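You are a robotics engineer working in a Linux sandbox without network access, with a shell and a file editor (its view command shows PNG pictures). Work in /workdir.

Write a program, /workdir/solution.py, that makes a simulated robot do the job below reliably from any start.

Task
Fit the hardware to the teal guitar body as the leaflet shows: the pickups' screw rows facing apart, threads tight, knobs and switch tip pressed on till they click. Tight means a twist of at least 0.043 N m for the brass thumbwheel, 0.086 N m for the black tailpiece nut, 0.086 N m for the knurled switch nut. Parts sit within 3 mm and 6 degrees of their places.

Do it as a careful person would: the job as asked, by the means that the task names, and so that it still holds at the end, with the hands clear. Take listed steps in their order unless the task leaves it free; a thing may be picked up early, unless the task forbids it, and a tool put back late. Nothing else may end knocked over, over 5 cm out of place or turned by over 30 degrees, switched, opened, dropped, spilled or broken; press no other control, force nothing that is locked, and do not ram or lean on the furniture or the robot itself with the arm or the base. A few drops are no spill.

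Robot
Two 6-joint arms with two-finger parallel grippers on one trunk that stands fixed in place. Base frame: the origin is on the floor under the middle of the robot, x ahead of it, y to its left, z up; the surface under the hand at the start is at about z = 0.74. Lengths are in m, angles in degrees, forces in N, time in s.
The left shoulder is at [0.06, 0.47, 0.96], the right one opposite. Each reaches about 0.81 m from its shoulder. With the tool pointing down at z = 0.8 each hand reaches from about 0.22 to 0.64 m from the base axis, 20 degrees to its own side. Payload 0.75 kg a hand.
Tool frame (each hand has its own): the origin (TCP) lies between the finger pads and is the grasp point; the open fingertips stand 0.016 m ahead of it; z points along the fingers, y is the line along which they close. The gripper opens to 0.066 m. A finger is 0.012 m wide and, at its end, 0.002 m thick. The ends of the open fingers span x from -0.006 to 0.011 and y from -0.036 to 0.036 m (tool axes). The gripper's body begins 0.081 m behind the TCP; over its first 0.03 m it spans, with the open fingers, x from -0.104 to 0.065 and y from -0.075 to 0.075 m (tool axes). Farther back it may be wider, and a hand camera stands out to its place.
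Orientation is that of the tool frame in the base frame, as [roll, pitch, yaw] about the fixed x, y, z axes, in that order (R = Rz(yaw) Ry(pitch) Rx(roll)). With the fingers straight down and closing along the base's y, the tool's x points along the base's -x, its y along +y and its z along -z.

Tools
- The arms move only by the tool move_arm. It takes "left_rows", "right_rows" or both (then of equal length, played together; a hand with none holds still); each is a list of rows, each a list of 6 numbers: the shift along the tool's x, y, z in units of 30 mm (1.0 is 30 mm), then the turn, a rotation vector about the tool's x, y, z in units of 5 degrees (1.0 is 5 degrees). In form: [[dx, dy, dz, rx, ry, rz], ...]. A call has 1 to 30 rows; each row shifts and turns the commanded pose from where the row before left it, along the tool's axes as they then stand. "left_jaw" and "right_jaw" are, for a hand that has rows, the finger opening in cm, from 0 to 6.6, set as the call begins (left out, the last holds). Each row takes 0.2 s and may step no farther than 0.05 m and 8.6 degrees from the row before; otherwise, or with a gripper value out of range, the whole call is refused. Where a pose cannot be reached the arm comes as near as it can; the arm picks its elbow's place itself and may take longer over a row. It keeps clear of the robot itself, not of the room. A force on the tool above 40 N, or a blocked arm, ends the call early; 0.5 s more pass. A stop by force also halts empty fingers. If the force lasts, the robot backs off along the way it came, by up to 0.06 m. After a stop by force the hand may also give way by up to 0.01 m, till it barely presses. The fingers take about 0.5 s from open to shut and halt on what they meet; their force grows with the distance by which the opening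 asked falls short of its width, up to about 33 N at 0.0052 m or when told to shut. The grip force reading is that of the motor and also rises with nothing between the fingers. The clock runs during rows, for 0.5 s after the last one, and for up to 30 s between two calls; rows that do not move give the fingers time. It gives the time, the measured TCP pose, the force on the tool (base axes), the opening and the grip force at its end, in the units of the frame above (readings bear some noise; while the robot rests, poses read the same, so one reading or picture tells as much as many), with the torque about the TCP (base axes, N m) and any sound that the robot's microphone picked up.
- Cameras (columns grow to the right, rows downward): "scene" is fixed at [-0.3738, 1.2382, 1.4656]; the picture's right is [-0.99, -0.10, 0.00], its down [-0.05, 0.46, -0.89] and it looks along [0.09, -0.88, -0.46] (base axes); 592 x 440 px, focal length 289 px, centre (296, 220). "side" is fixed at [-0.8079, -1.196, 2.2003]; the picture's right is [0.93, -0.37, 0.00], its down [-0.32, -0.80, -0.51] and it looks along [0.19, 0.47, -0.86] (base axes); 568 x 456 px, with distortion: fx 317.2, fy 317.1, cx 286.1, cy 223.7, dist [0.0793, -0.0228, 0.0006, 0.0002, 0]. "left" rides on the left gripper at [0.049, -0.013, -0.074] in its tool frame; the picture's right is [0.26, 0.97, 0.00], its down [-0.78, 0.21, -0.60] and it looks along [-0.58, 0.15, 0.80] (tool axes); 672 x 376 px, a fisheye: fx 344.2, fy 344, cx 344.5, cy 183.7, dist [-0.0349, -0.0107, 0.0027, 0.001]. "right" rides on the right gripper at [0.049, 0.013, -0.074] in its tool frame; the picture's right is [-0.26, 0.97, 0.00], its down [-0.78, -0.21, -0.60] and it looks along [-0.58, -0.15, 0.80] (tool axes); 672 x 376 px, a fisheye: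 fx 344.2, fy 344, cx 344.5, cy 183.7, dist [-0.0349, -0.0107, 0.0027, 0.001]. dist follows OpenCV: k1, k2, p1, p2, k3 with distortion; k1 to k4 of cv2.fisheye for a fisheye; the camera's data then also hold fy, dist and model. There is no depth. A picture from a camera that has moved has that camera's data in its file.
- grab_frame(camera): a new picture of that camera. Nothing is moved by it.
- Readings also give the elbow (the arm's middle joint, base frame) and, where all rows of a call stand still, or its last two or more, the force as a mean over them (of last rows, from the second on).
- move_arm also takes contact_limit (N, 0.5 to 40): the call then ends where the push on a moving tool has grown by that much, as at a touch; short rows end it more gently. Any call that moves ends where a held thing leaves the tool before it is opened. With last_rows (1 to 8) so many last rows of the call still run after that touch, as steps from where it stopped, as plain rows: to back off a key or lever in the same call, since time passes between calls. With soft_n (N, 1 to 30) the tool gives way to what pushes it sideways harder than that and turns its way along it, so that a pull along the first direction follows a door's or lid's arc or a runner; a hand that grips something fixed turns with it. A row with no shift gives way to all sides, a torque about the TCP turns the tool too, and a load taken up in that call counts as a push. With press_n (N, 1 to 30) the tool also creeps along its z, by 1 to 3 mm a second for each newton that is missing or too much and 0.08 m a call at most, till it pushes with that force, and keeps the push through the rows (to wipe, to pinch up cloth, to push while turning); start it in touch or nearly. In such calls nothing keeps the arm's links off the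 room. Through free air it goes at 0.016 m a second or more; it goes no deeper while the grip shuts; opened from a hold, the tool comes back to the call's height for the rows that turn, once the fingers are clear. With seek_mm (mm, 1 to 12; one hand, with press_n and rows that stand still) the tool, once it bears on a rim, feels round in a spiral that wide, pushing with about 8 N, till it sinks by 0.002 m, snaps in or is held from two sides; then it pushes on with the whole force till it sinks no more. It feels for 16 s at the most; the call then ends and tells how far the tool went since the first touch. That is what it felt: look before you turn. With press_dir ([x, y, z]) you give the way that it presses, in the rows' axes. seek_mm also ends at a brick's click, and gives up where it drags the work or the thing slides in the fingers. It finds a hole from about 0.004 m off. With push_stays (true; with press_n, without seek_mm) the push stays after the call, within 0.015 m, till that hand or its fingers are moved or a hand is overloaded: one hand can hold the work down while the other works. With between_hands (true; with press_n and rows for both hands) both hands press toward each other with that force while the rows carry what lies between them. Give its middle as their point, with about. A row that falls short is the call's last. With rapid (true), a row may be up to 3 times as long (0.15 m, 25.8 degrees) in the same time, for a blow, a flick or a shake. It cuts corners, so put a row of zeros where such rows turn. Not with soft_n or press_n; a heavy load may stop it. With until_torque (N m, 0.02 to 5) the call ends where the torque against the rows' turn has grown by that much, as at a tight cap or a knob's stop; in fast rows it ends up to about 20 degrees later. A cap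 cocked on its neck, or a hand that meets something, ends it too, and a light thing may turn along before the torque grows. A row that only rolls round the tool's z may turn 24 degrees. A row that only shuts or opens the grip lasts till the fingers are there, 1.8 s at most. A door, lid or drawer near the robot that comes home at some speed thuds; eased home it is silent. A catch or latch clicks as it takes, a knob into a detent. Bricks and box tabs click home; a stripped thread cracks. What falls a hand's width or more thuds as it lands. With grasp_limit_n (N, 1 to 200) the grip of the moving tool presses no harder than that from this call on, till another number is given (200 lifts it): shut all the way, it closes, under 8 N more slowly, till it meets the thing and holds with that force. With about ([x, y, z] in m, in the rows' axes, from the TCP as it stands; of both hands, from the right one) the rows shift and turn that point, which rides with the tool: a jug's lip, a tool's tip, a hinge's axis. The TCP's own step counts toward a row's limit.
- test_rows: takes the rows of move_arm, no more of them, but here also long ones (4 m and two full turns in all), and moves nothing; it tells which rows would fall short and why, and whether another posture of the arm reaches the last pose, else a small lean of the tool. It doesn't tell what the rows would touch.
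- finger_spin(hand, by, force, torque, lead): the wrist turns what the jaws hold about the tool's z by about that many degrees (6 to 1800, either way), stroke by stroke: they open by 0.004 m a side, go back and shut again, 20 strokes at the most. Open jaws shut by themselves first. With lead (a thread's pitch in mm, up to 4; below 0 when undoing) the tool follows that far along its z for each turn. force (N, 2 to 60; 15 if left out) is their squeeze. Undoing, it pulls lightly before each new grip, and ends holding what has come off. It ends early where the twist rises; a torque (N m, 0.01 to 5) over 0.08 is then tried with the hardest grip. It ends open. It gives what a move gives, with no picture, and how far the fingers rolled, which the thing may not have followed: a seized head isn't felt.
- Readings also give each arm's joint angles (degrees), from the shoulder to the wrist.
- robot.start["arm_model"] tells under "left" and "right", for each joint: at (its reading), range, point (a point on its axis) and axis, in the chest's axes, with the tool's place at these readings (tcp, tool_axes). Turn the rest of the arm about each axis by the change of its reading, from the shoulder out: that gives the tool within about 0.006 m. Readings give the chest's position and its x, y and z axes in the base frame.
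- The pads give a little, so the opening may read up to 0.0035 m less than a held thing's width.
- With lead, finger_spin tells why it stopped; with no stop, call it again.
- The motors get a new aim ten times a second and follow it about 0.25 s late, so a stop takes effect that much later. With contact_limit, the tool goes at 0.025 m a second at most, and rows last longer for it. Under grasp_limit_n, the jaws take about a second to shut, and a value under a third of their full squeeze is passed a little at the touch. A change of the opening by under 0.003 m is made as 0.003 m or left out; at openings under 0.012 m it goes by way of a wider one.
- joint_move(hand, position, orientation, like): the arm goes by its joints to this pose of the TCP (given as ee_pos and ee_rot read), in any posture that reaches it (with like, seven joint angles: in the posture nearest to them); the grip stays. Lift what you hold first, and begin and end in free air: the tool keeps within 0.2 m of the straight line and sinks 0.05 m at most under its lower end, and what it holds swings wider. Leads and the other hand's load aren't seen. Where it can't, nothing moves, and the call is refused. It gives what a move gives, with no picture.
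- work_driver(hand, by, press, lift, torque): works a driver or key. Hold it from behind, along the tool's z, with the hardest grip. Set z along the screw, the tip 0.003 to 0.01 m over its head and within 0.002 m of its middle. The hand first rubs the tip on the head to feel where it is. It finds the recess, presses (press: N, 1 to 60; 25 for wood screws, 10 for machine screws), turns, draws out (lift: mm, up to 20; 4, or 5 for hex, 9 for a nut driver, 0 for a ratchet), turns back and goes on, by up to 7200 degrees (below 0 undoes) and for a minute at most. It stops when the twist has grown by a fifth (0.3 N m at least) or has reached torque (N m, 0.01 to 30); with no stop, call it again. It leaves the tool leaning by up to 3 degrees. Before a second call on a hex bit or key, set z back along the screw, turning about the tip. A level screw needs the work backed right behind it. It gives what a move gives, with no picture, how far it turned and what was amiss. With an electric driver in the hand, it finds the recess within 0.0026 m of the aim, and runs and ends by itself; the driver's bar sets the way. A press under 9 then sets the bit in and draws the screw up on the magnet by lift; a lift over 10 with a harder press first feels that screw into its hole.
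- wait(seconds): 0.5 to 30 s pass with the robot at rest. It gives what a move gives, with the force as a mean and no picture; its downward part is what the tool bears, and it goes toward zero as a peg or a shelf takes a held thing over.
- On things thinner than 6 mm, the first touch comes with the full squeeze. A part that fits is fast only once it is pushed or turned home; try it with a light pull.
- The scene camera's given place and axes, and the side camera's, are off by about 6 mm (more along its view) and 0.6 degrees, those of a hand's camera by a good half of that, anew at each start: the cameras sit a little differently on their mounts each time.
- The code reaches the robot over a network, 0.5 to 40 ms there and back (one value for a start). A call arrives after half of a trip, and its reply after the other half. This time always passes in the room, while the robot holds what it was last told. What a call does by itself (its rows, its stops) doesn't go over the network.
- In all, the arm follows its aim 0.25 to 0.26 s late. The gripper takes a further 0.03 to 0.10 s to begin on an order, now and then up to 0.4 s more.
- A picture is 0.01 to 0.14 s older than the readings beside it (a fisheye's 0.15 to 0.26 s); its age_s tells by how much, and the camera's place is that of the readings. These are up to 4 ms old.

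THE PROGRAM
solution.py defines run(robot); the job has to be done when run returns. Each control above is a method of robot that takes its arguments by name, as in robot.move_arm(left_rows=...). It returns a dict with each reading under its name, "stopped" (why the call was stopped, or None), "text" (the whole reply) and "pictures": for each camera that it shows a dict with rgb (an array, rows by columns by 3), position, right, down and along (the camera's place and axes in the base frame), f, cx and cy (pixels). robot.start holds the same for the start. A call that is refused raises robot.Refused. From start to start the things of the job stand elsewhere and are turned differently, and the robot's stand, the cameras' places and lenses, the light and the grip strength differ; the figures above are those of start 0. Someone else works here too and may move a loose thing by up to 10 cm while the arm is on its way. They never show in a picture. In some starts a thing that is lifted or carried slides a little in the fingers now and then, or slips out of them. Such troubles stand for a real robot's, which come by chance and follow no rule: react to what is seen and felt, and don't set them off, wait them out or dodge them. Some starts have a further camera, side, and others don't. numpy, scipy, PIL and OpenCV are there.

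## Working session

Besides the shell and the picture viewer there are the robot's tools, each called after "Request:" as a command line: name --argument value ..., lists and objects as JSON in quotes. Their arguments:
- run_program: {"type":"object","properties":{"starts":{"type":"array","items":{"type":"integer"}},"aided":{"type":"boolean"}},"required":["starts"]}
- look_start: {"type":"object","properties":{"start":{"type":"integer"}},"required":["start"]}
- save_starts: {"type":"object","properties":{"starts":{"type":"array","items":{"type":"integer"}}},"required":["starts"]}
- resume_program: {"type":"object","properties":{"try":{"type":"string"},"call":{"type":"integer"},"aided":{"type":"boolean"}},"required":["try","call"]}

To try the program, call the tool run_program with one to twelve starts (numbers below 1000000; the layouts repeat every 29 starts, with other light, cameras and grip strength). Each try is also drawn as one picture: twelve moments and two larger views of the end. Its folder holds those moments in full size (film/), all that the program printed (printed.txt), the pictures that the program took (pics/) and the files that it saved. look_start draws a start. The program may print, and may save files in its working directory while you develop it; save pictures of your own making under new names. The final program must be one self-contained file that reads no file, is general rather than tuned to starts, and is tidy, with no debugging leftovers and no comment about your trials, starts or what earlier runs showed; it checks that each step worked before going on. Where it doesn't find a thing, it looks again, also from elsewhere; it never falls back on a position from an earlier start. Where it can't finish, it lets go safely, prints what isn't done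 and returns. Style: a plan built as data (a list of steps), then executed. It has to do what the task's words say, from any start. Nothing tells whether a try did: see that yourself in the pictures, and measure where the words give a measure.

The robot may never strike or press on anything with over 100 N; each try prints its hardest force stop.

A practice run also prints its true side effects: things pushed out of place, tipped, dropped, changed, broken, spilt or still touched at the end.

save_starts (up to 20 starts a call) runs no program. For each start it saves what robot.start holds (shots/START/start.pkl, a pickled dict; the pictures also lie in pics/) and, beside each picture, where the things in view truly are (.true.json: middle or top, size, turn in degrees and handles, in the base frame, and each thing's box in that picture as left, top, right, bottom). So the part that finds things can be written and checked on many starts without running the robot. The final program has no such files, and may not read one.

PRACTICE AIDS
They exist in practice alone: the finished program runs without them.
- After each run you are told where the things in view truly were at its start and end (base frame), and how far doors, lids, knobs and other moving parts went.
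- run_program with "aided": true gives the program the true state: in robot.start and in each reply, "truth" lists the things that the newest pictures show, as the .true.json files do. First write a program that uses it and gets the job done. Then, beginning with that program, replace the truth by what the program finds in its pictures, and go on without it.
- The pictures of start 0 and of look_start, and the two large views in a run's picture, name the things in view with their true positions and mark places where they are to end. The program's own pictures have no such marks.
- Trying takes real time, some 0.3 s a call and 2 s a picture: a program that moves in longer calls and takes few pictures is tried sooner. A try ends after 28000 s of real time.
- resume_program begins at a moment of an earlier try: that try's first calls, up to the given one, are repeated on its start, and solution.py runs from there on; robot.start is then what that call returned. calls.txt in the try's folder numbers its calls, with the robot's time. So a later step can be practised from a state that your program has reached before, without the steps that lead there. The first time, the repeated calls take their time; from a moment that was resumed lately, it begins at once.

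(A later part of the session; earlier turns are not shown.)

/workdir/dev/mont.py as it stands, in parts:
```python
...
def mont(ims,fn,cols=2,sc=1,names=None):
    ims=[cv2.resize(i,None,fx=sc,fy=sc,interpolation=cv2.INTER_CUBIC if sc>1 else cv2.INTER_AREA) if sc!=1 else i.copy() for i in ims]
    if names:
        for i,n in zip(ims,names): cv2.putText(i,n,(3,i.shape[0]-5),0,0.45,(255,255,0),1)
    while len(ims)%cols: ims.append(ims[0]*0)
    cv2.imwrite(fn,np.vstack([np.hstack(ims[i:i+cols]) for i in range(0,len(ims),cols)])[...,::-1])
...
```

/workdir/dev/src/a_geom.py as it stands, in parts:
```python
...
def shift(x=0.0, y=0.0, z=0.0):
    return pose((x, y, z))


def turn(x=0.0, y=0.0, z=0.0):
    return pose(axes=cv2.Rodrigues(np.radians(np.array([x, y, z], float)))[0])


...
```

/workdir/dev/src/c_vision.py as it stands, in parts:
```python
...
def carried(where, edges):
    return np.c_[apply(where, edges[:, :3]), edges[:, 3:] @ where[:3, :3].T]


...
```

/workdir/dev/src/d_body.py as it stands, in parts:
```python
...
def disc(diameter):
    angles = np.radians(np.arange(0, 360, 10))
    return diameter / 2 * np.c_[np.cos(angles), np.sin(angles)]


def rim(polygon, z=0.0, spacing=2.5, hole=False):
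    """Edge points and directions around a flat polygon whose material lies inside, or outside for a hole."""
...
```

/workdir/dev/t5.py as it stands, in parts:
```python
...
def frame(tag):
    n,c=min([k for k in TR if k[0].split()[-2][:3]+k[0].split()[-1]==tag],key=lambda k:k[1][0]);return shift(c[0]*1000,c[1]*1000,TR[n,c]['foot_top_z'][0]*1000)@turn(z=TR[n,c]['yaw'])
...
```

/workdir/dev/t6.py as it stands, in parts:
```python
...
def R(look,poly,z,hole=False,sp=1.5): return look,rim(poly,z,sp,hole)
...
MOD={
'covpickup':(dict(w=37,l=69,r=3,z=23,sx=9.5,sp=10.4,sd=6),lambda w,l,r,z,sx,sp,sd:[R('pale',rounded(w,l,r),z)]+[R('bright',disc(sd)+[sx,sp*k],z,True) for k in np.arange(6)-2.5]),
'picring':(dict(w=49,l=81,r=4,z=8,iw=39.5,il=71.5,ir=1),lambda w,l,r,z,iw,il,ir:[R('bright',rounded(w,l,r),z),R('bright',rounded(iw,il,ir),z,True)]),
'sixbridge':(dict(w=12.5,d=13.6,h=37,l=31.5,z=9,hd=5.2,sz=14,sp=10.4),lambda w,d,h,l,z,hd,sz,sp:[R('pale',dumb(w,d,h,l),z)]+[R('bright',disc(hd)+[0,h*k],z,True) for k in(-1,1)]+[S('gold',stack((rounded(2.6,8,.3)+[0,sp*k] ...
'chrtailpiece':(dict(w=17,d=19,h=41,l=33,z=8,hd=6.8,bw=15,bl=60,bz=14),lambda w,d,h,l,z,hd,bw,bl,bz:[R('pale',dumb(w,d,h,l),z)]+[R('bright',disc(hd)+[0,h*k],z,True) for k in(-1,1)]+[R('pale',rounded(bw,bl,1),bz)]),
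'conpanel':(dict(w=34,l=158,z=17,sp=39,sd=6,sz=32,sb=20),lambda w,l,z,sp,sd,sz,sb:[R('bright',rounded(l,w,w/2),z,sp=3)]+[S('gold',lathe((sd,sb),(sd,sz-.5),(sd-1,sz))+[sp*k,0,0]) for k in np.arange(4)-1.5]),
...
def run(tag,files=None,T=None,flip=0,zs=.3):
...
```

View /workdir/pics/a.png

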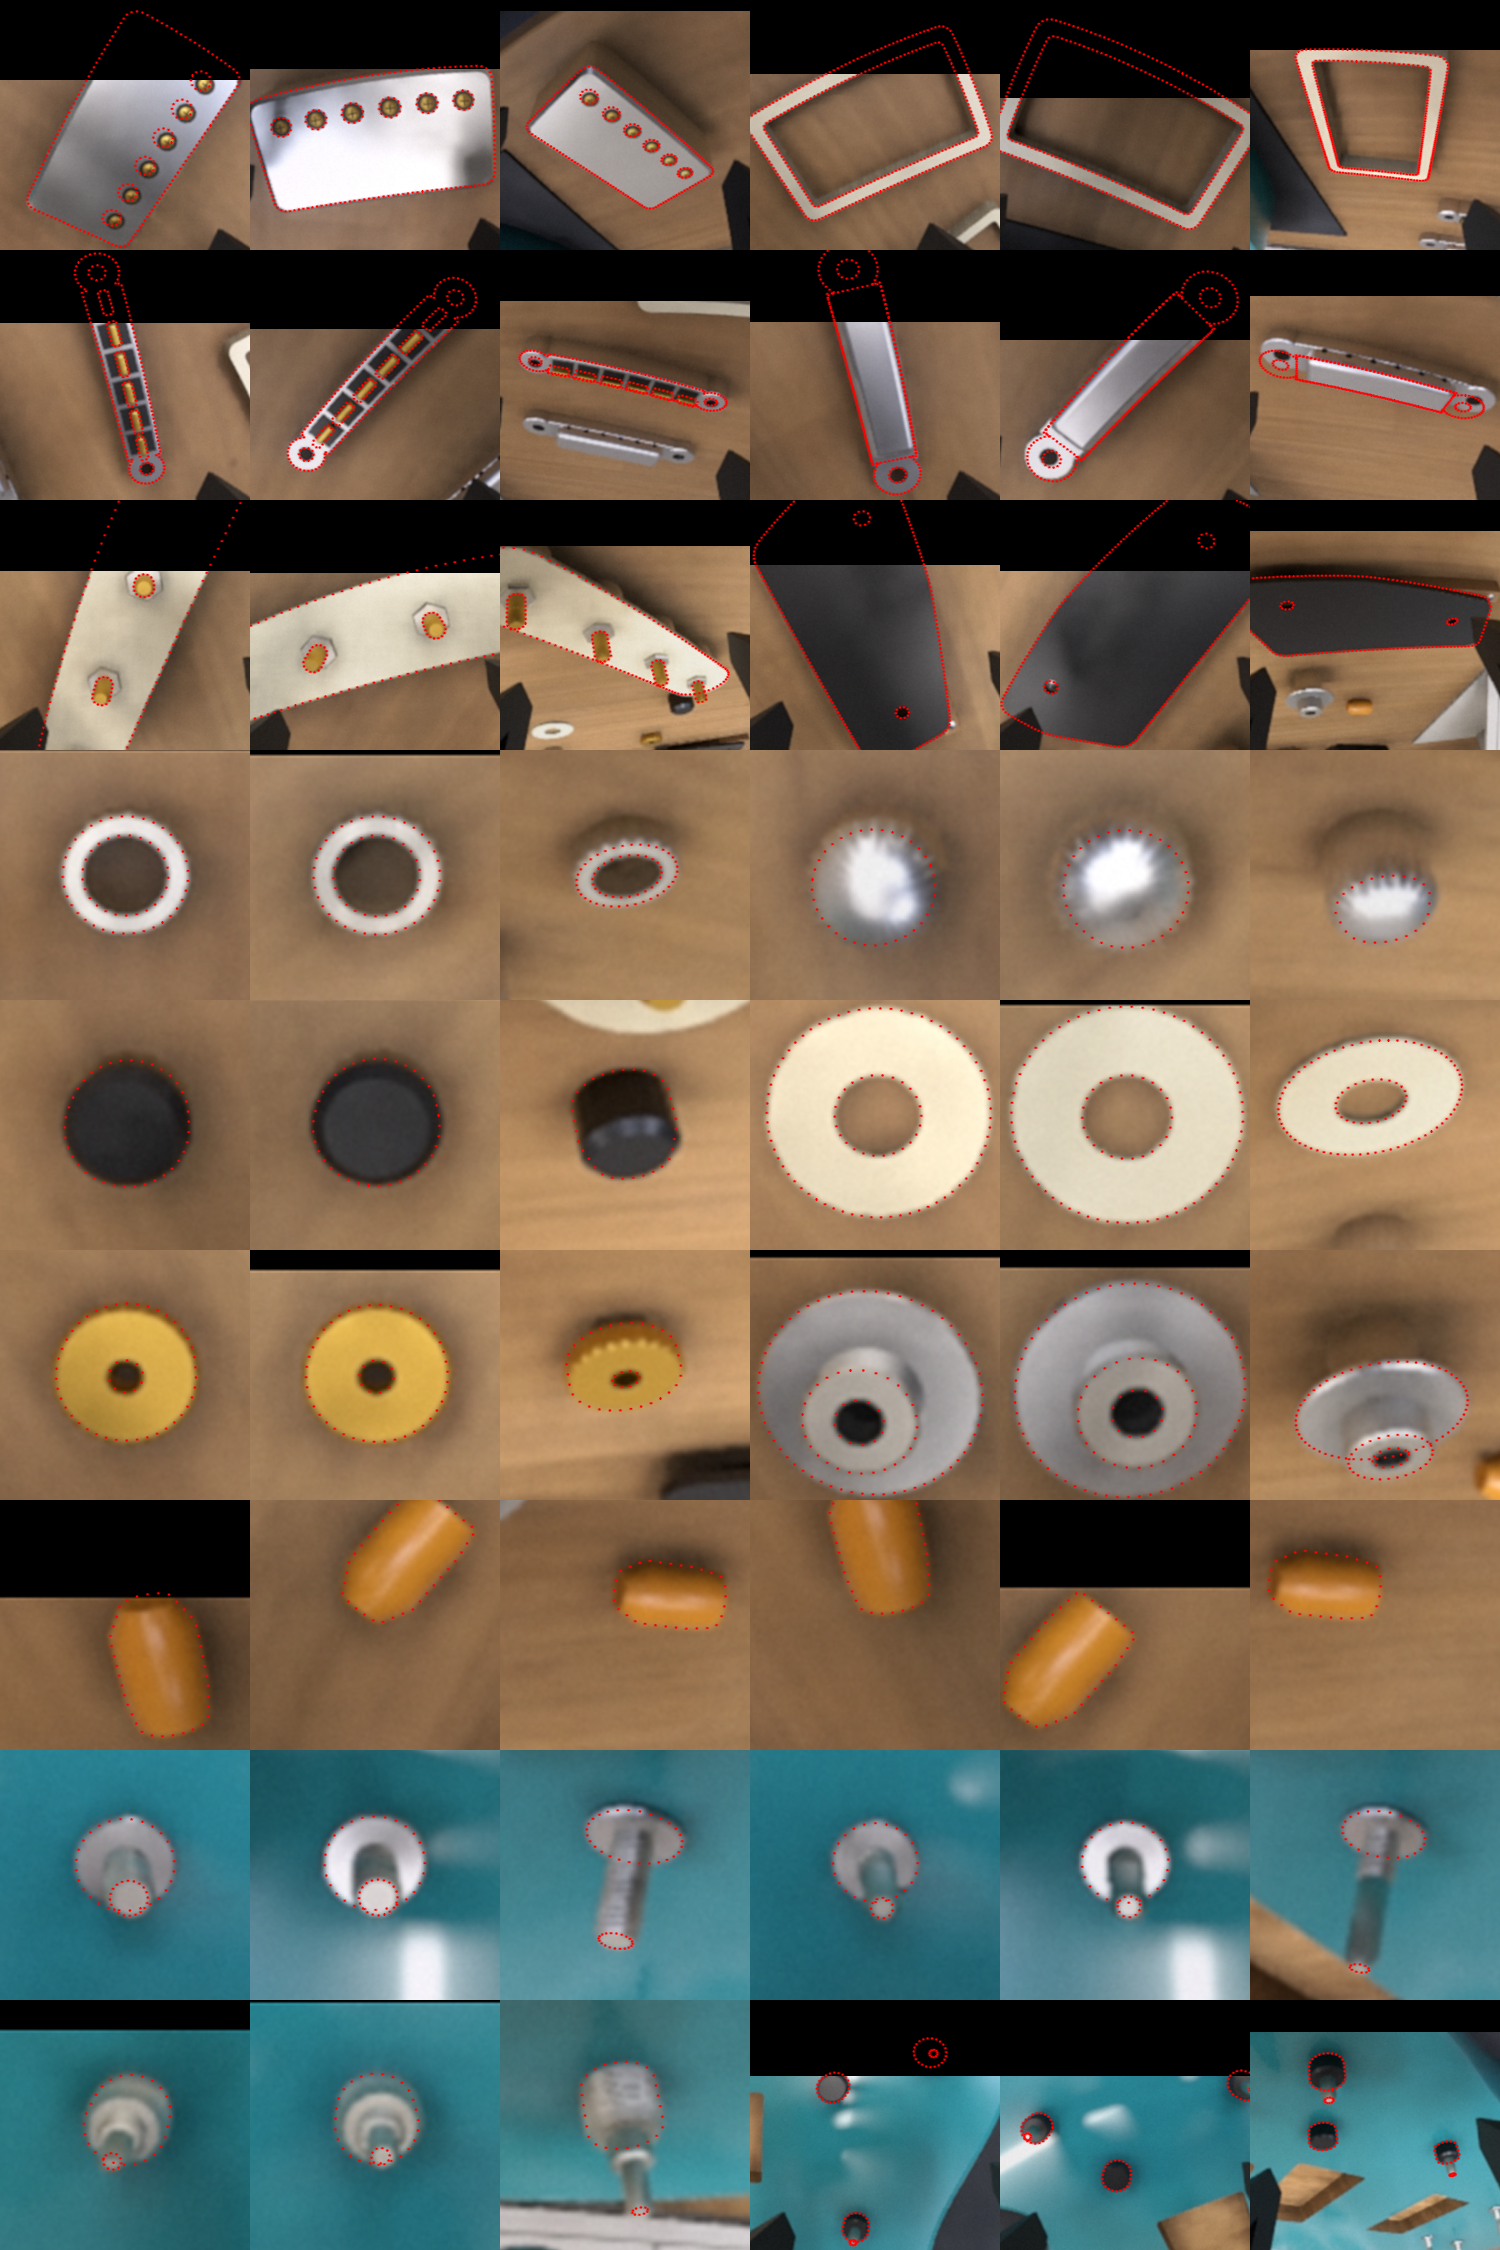

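```bash
cd /workdir; cat > dev/t7.py <<'E'
from t6 import *
import t6
def ears(d,h,z): 
    E=rim(disc(d),z,1.2);E=E[E[:,1]>-3];return [('pale',np.vstack([E+[0,h,0,0,0,0],carried(turn(z=180),E+[0,h,0,0,0,0])]))]
MOD['chrtailpiece']=(dict(d=18.4,h=41,z=8.5,hd=6.8),lambda d,h,z,hd:ears(d,h,z)+[R('bright',disc(hd)+[0,h*k],z,True) for k in(-1,1)])
ims=run('chrtailpiece',T=frame('chrtailpiece')@shift(-3.8,2.5,0))
ims=run('chrtailpiece',T=frame('chrtailpiece')@shift(3.8,-2.5,0)) if 0 else ims
MOD['sixbridge']=(dict(d=13.5,h=37,z=10,hd=5.2),lambda d,h,z,hd:ears(d,h,z)+[R('bright',disc(hd)+[0,h*k],z,True) for k in(-1,1)])
ims+=run('sixbridge',T=frame('sixbridge')@shift(-2.6,1.8,0))
fs=sorted(glob.glob(D+'*_covpickup.pkl'));ims+=run('covpickup',fs[1:])+run('covpickup',fs[:1])
mont(ims,'pics/a.png',3,1.6)
E
python3 dev/t7.py; sed -i 's/shift(-3.8,2.5,0)/shift(3.8,2.5,0)/' dev/t7.py; python3 dev/t7.py | head -1
```

```text
chrtailpiece res 0.16 pose [ 1.85 -2.32 -0.01 -0.    0.   -7.38] d=18.12 h=38.11 z=7.93 hd=6.64 views [ 0.  -0.1 -0.1 -0.1 -0.  -0.   0.1  0.2  0.1]
sixbridge res 0.22 pose [-0.28  0.18  0.02 -0.02 -0.    1.  ] d=13.21 h=36.88 z=11.03 hd=5.11 views [ 0.3 -0.9 -0.6 -0.5 -0.3  0.1  0.2  1.2  0.5]
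covpickup res 0.29 pose [ 1.03  0.86  0.04  0.05  0.   -0.12] w=36.91 l=68.98 r=3.98 z=24.61 sx=8.60 sp=10.22 sd=5.78 views [-0.2 -0.5 -0.5  0.2  0.5  0.5]
covpickup res 0.10 pose [-0.66  1.11 -0.01 -0.    0.   -0.09] w=36.85 l=67.76 r=2.81 z=22.73 sx=10.33 sp=10.29 sd=5.96 views [-0.1 -0.  -0. ]
chrtailpiece res 0.14 pose [-0.16 -5.15 -0.02 -0.01  0.    0.53] d=18.24 h=40.83 z=7.82 hd=6.72 views [-0.3 -0.6 -0.4  0.3  0.  -0.1  0.   0.6  0.5]
```

View /workdir/pics/a.png

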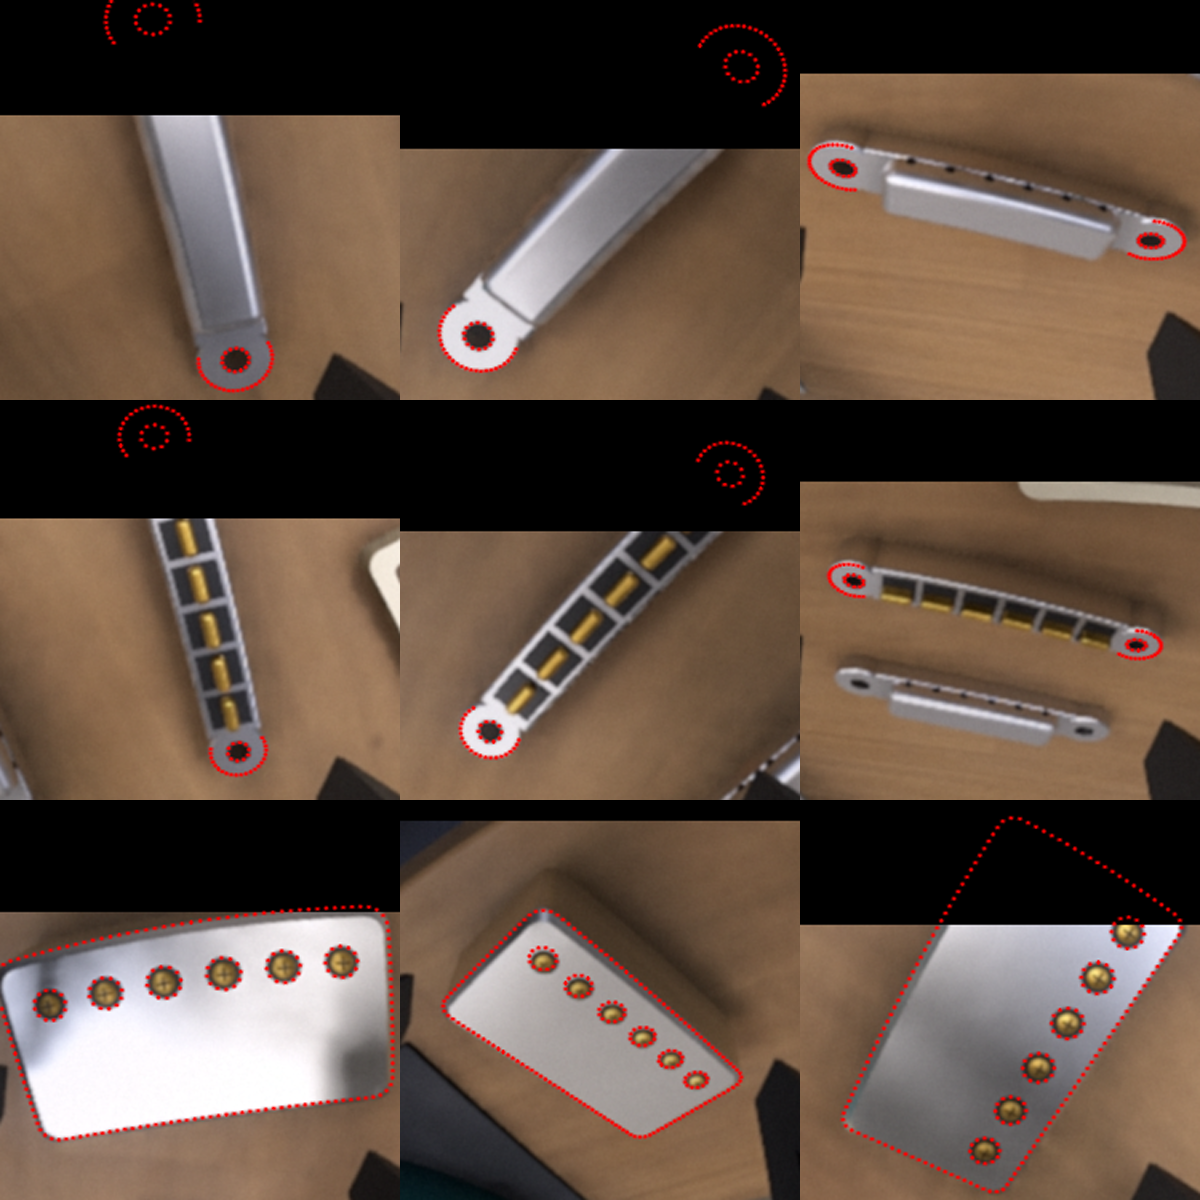

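```bash
cd /workdir; ls; ls dev dev/src runs; cat dev/mk.sh; cat dev/src/a_geom.py dev/src/b_arm.py
```

```text
dev
pics
runs
shots
solution.py
start0
dev:
V.pkl
V2.pkl
arm1.py
cal1.py
cal2.py
cam.py
e1.py
e2.py
explore_base.py
fing.py
gba.py
gba2.py
geo.py
hooks.py
idj.py
idj2.py
idj3.py
kin.py
kin0.py
lay.py
leafposes.txt
leafrect.py
lib.py
m.json
mk.sh
mont.py
plan_leaf.py
src
t1.py
t2.py
t3.py
t4.py
t5.py
t6.py
t7.py

dev/src:
a_geom.py
b_arm.py
c_vision.py
d_body.py

runs:
002_start1
004_start0
005_start0
006_start0
006_start1
006_start2
006_start3
007_start0
007_start14
007_start19
007_start26
008_start0
009_start0
010_start0
#!/bin/bash
cd /workdir; cat dev/src/*.py "$@" > solution.py; python3 -c "import ast;ast.parse(open('solution.py').read())"
"""Fits the hardware to the teal guitar body in the order of the leaflet.

Lengths are in millimetres, angles in degrees, poses are 4x4 matrices.
"""
import itertools
from dataclasses import dataclass, field

import cv2
import numpy as np
from scipy import ndimage
from scipy.optimize import least_squares
from scipy.spatial.transform import Rotation

TABLE = 740.0
UP = np.array([0.0, 0.0, 1.0])


class Trouble(Exception):
    """A step did not work out."""


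# ---------------------------------------------------------------- poses

def pose(point=(0, 0, 0), axes=np.eye(3)):
    result = np.eye(4)
    result[:3, :3], result[:3, 3] = axes, point
    return result


def shift(x=0.0, y=0.0, z=0.0):
    return pose((x, y, z))


def turn(x=0.0, y=0.0, z=0.0):
    return pose(axes=cv2.Rodrigues(np.radians(np.array([x, y, z], float)))[0])


def nudge(six):
    return shift(*six[:3]) @ turn(*six[3:])


def inverse(a):
    return pose(-a[:3, :3].T @ a[:3, 3], a[:3, :3].T)


def offset(a, b):
    """Shift and rotation vector that lead from a to b, in the axes of a."""
    step = inverse(a) @ b
    return np.r_[step[:3, 3], Rotation.from_matrix(step[:3, :3]).as_rotvec(degrees=True)]


def apply(a, points):
    return np.asarray(points, float) @ a[:3, :3].T + a[:3, 3]


def unit(v):
    return v / (np.linalg.norm(v, axis=-1, keepdims=True) + 1e-12)


def bearing(v):
    return np.degrees(np.arctan2(v[1], v[0]))


def wrap(angle, period=360.0):
    return (angle + period / 2) % period - period / 2


def apart(a, b):
    """Horizontal distance between two poses."""
    return np.hypot(*(a[:2, 3] - b[:2, 3]))


def tilt(a):
    return np.degrees(np.arccos(np.clip(a[2, 2], -1, 1)))


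def raised(a, height):
    return shift(z=height) @ a


def tool_pose(point, heading, lean=0.0, toward=None):
    """Fingers down, camera looking along heading, the tips swung by lean toward a bearing."""
    toward = heading if toward is None else toward
    return shift(*point) @ turn(z=toward) @ turn(y=-lean) @ turn(z=heading - toward) @ turn(y=180)


# ---------------------------------------------------------------- arms

JOINT_RANGE = np.array([[-175, 175], [-104, 70], [2, 178], [-175, 175], [-105, 126], [-175, 175]])
UPPER_ARM, FOREARM, HAND = np.array([59.55, 0.0, 300.0]), 300.0, 199.8
REACH = 596.0
FINGERTIP = 16.0
OPEN = 66.0
CRUISE = 885.0


class Arm:
    """One arm: its kinematics, its calibration and its soft, sticky joints."""

    def __init__(self, robot, name):
        self.robot, self.name = robot, name
        self.side = -1 if name == "left" else 1
        self.shoulder = np.array([60.0, -470.0 * self.side, 960.0])
        self.zero = np.zeros(6)
        self.base = np.zeros(3)
        self.tint = np.ones(3)
        along = unit(np.array([-0.578, -0.154 * self.side, 0.801]))
        right = unit(np.array([-0.2588 * self.side, 0.9659, 0.0]))
        down = unit(np.cross(along, right))
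        self.mount = pose((49, 13 * self.side, -74), np.c_[np.cross(down, along), down, along])
        self.read(robot.start)
        self.aim = self.joints - self.slack(self.joints)[0]
        self.sense = np.zeros(6)

    def links(self, q):
        upper = shift(*self.shoulder) @ turn(z=self.side * q[0]) @ turn(y=q[1])
        fore = upper @ shift(*UPPER_ARM) @ turn(y=q[2])
        wrist = fore @ shift(z=FOREARM) @ turn(z=self.side * q[3])
        return upper, fore, wrist, wrist @ turn(y=q[4]) @ turn(z=self.side * q[5]) @ shift(z=HAND)

    def forward(self, q):
        return self.links(q)[3]

    def backward(self, tool):
        """Joint angles for a pose, and the distance from shoulder to wrist that it needs."""
        wrist = tool[:3, 3] - HAND * tool[:3, 2] - self.shoulder
        span, upper = np.linalg.norm(wrist), np.linalg.norm(UPPER_ARM)
        bend = np.arccos(np.clip((span ** 2 - upper ** 2 - FOREARM ** 2) / (2 * upper * FOREARM), -1, 0.9995))
        rise = np.arctan2(np.hypot(*wrist[:2]), wrist[2])
        rise -= np.arctan2(FOREARM * np.sin(bend), upper + FOREARM * np.cos(bend))
        kink = np.arctan2(UPPER_ARM[0], UPPER_ARM[2])
        rest = turn(y=-np.degrees(rise + bend)) @ turn(z=-bearing(wrist)) @ tool
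        return np.array([self.side * bearing(wrist), np.degrees(rise - kink), np.degrees(bend + kink),
                         self.side * bearing(rest[:2, 2]), tilt(rest),
                         self.side * bearing(rest[2, :2] * [-1, 1])]), span

    def solve(self, tool):
        """Motor angles that truly put the tool at a pose."""
        q, span = self.backward(shift(*-self.base) @ tool)
        return q - self.zero, span

    def reaches(self, tool, spare=0.0):
        q, span = self.solve(tool)
        return span < REACH - spare and q[4] > 15 and np.all((q > JOINT_RANGE[:, 0] + 5) & (q < JOINT_RANGE[:, 1] - 5))

    def correct(self, joints, reading):
        return shift(*self.base) @ self.forward(joints + self.zero) @ inverse(self.forward(joints)) @ reading

    def read(self, reply):
        self.reply = reply
        axes = Rotation.from_euler("xyz", reply[self.name + "_ee_rot"], degrees=True).as_matrix()
        self.reading = pose(np.array(reply[self.name + "_ee_pos"]) * 1000, axes)
        self.joints = np.delete(np.array(reply[self.name + "_joint angles"], float), 2)
        finer = self.backward(self.reading)[0]
        if abs(finer - self.joints).max() < 0.25:
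            self.joints = (finer + self.joints) / 2
        self.gap = reply[self.name + "_finger_gap"] * 1000
        return reply

    @property
    def tool(self):
        return self.correct(self.joints, self.reading)

    def slack(self, q):
        """How far each joint sags under the arm's weight, and how far it sticks."""
        upper, fore, wrist, tool = self.links(q)
        masses = [(0.8, apply(upper, UPPER_ARM * 0.65)), (0.75, apply(fore, [0, 0, 165])), (1.1, apply(tool, [0, 0, -110]))]
        load = np.zeros(6)
        for joint, link, axis in ((1, upper, upper[:3, 1]), (2, fore, fore[:3, 1]), (3, wrist, self.side * wrist[:3, 2]),
                                  (4, wrist, wrist[:3, 1])):
            lever = sum(mass * (centre - link[:3, 3]) for mass, centre in masses[min(joint - 1, 2):])
            load[joint] = 0.00981 * (axis[1] * lever[0] - axis[0] * lever[1])
        return load * [0, 0.16, 0.085, 0.4, 0.2, 0], [0.15, 0.48, 0.43, 0.15, 0.19, 0.16] + abs(load) * [0, 0.072, 0, 0, 0, 0]

    def send(self, aims, jaw=None, **options):
        """Plays a list of joint aims; returns the reason if the robot stopped early."""
        rows, last = [], self.aim
        for aim in aims:
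            step = offset(self.forward(last), self.forward(aim))
            count = int(max(np.linalg.norm(step[:3]) / 46, np.linalg.norm(step[3:]) / 8.2)) + 1
            poses = [self.forward(q) for q in np.linspace(last, aim, count + 1)]
            rows += [(offset(a, b) / [30, 30, 30, 5, 5, 5]).tolist() for a, b in zip(poses, poses[1:])]
            last = aim
        if jaw is not None:
            options[self.name + "_jaw"] = float(np.clip(jaw, 0, OPEN)) / 10
        self.aim = last
        for first in range(0, len(rows), 30):
            if self.read(self.robot.move_arm(**{self.name + "_rows": rows[first:first + 30]}, **options))["stopped"]:
                self.aim = self.joints - self.slack(self.joints)[0]
                return self.reply["stopped"]
        return None

    def follow(self, path, jaw=None, free=True, rest=0, **options):
        """Leads the joints along a list of motor angles, making up for sag and stiction."""
        start = last = self.joints
        aims = [self.aim]
        for q in path:
            sag, stick = self.slack(q)
            moving = abs(q - last) > 0.03
            self.sense = np.where(moving, np.sign(q - last), self.sense)
            aim = np.where(moving, q - sag + self.sense * stick, np.clip(aims[-1], q - sag - stick, q - sag + stick))
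            aim[2] = max(aim[2], 13.0)
            aims.append(aim)
            last = q
        stopped = self.send(aims[1:] + aims[-1:] * rest, jaw, **options)
        if free and not stopped:
            sag, stick = self.slack(self.joints)
            slid = (self.joints - start) * self.sense > 0.3
            self.aim = np.where(slid, (self.aim + self.joints - sag + self.sense * stick) / 2, self.aim)
            self.aim = self.joints - sag + np.clip(self.aim - self.joints + sag, -1.3 * stick - 0.25, 1.3 * stick + 0.25)
        return stopped

    def line(self, start, goal, step):
        """Motor angles along a straight line of the tool's point."""
        first, last = self.solve(start)[0], self.solve(goal)[0]
        way = goal[:3, 3] - start[:3, 3]
        count = int(max(np.linalg.norm(way) / step, abs(last - first)[3:].sum() / 7.5)) + 1
        return [self.solve(pose(start[:3, 3] + way * share, self.forward(first + (last - first) * share + self.zero)[:3, :3]))[0]
                for share in np.linspace(0, 1, count + 1)[1:]]

    def move(self, *goals, step=20.0, **options):
        poses = [self.tool, *goals]
        return self.follow([q for a, b in zip(poses, poses[1:]) for q in self.line(a, b, step)], **options)

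    def above(self, tool, height):
        """The pose at another height, leaning more if the wrist could not get there."""
        tool = raised(tool, height - tool[2, 3])
        toward = bearing(tool[:3, 3] - self.shoulder)
        for _ in range(40):
            if self.solve(tool)[1] < REACH:
                break
            swing = turn(z=toward) @ turn(y=-1) @ turn(z=-toward)
            tool = pose(tool[:3, 3], (swing @ tool)[:3, :3])
        return tool

    def travel(self, goal, **options):
        """Up, across and down to a pose."""
        here = self.tool
        via = [self.above(a, CRUISE) for a in (here, goal) if a[2, 3] < CRUISE - 5]
        if self.move(*via, goal, step=35.0, **options):
            raise Trouble(f"the {self.name} arm met something on its way")

    def park(self):
        spot = tool_pose((330, -420 * self.side, 930), 0)
        if apart(self.tool, spot) > 15:
            self.travel(spot)

    def set_jaw(self, gap, rows=3, **options):
        self.send([self.aim] * rows, gap, **options)
```

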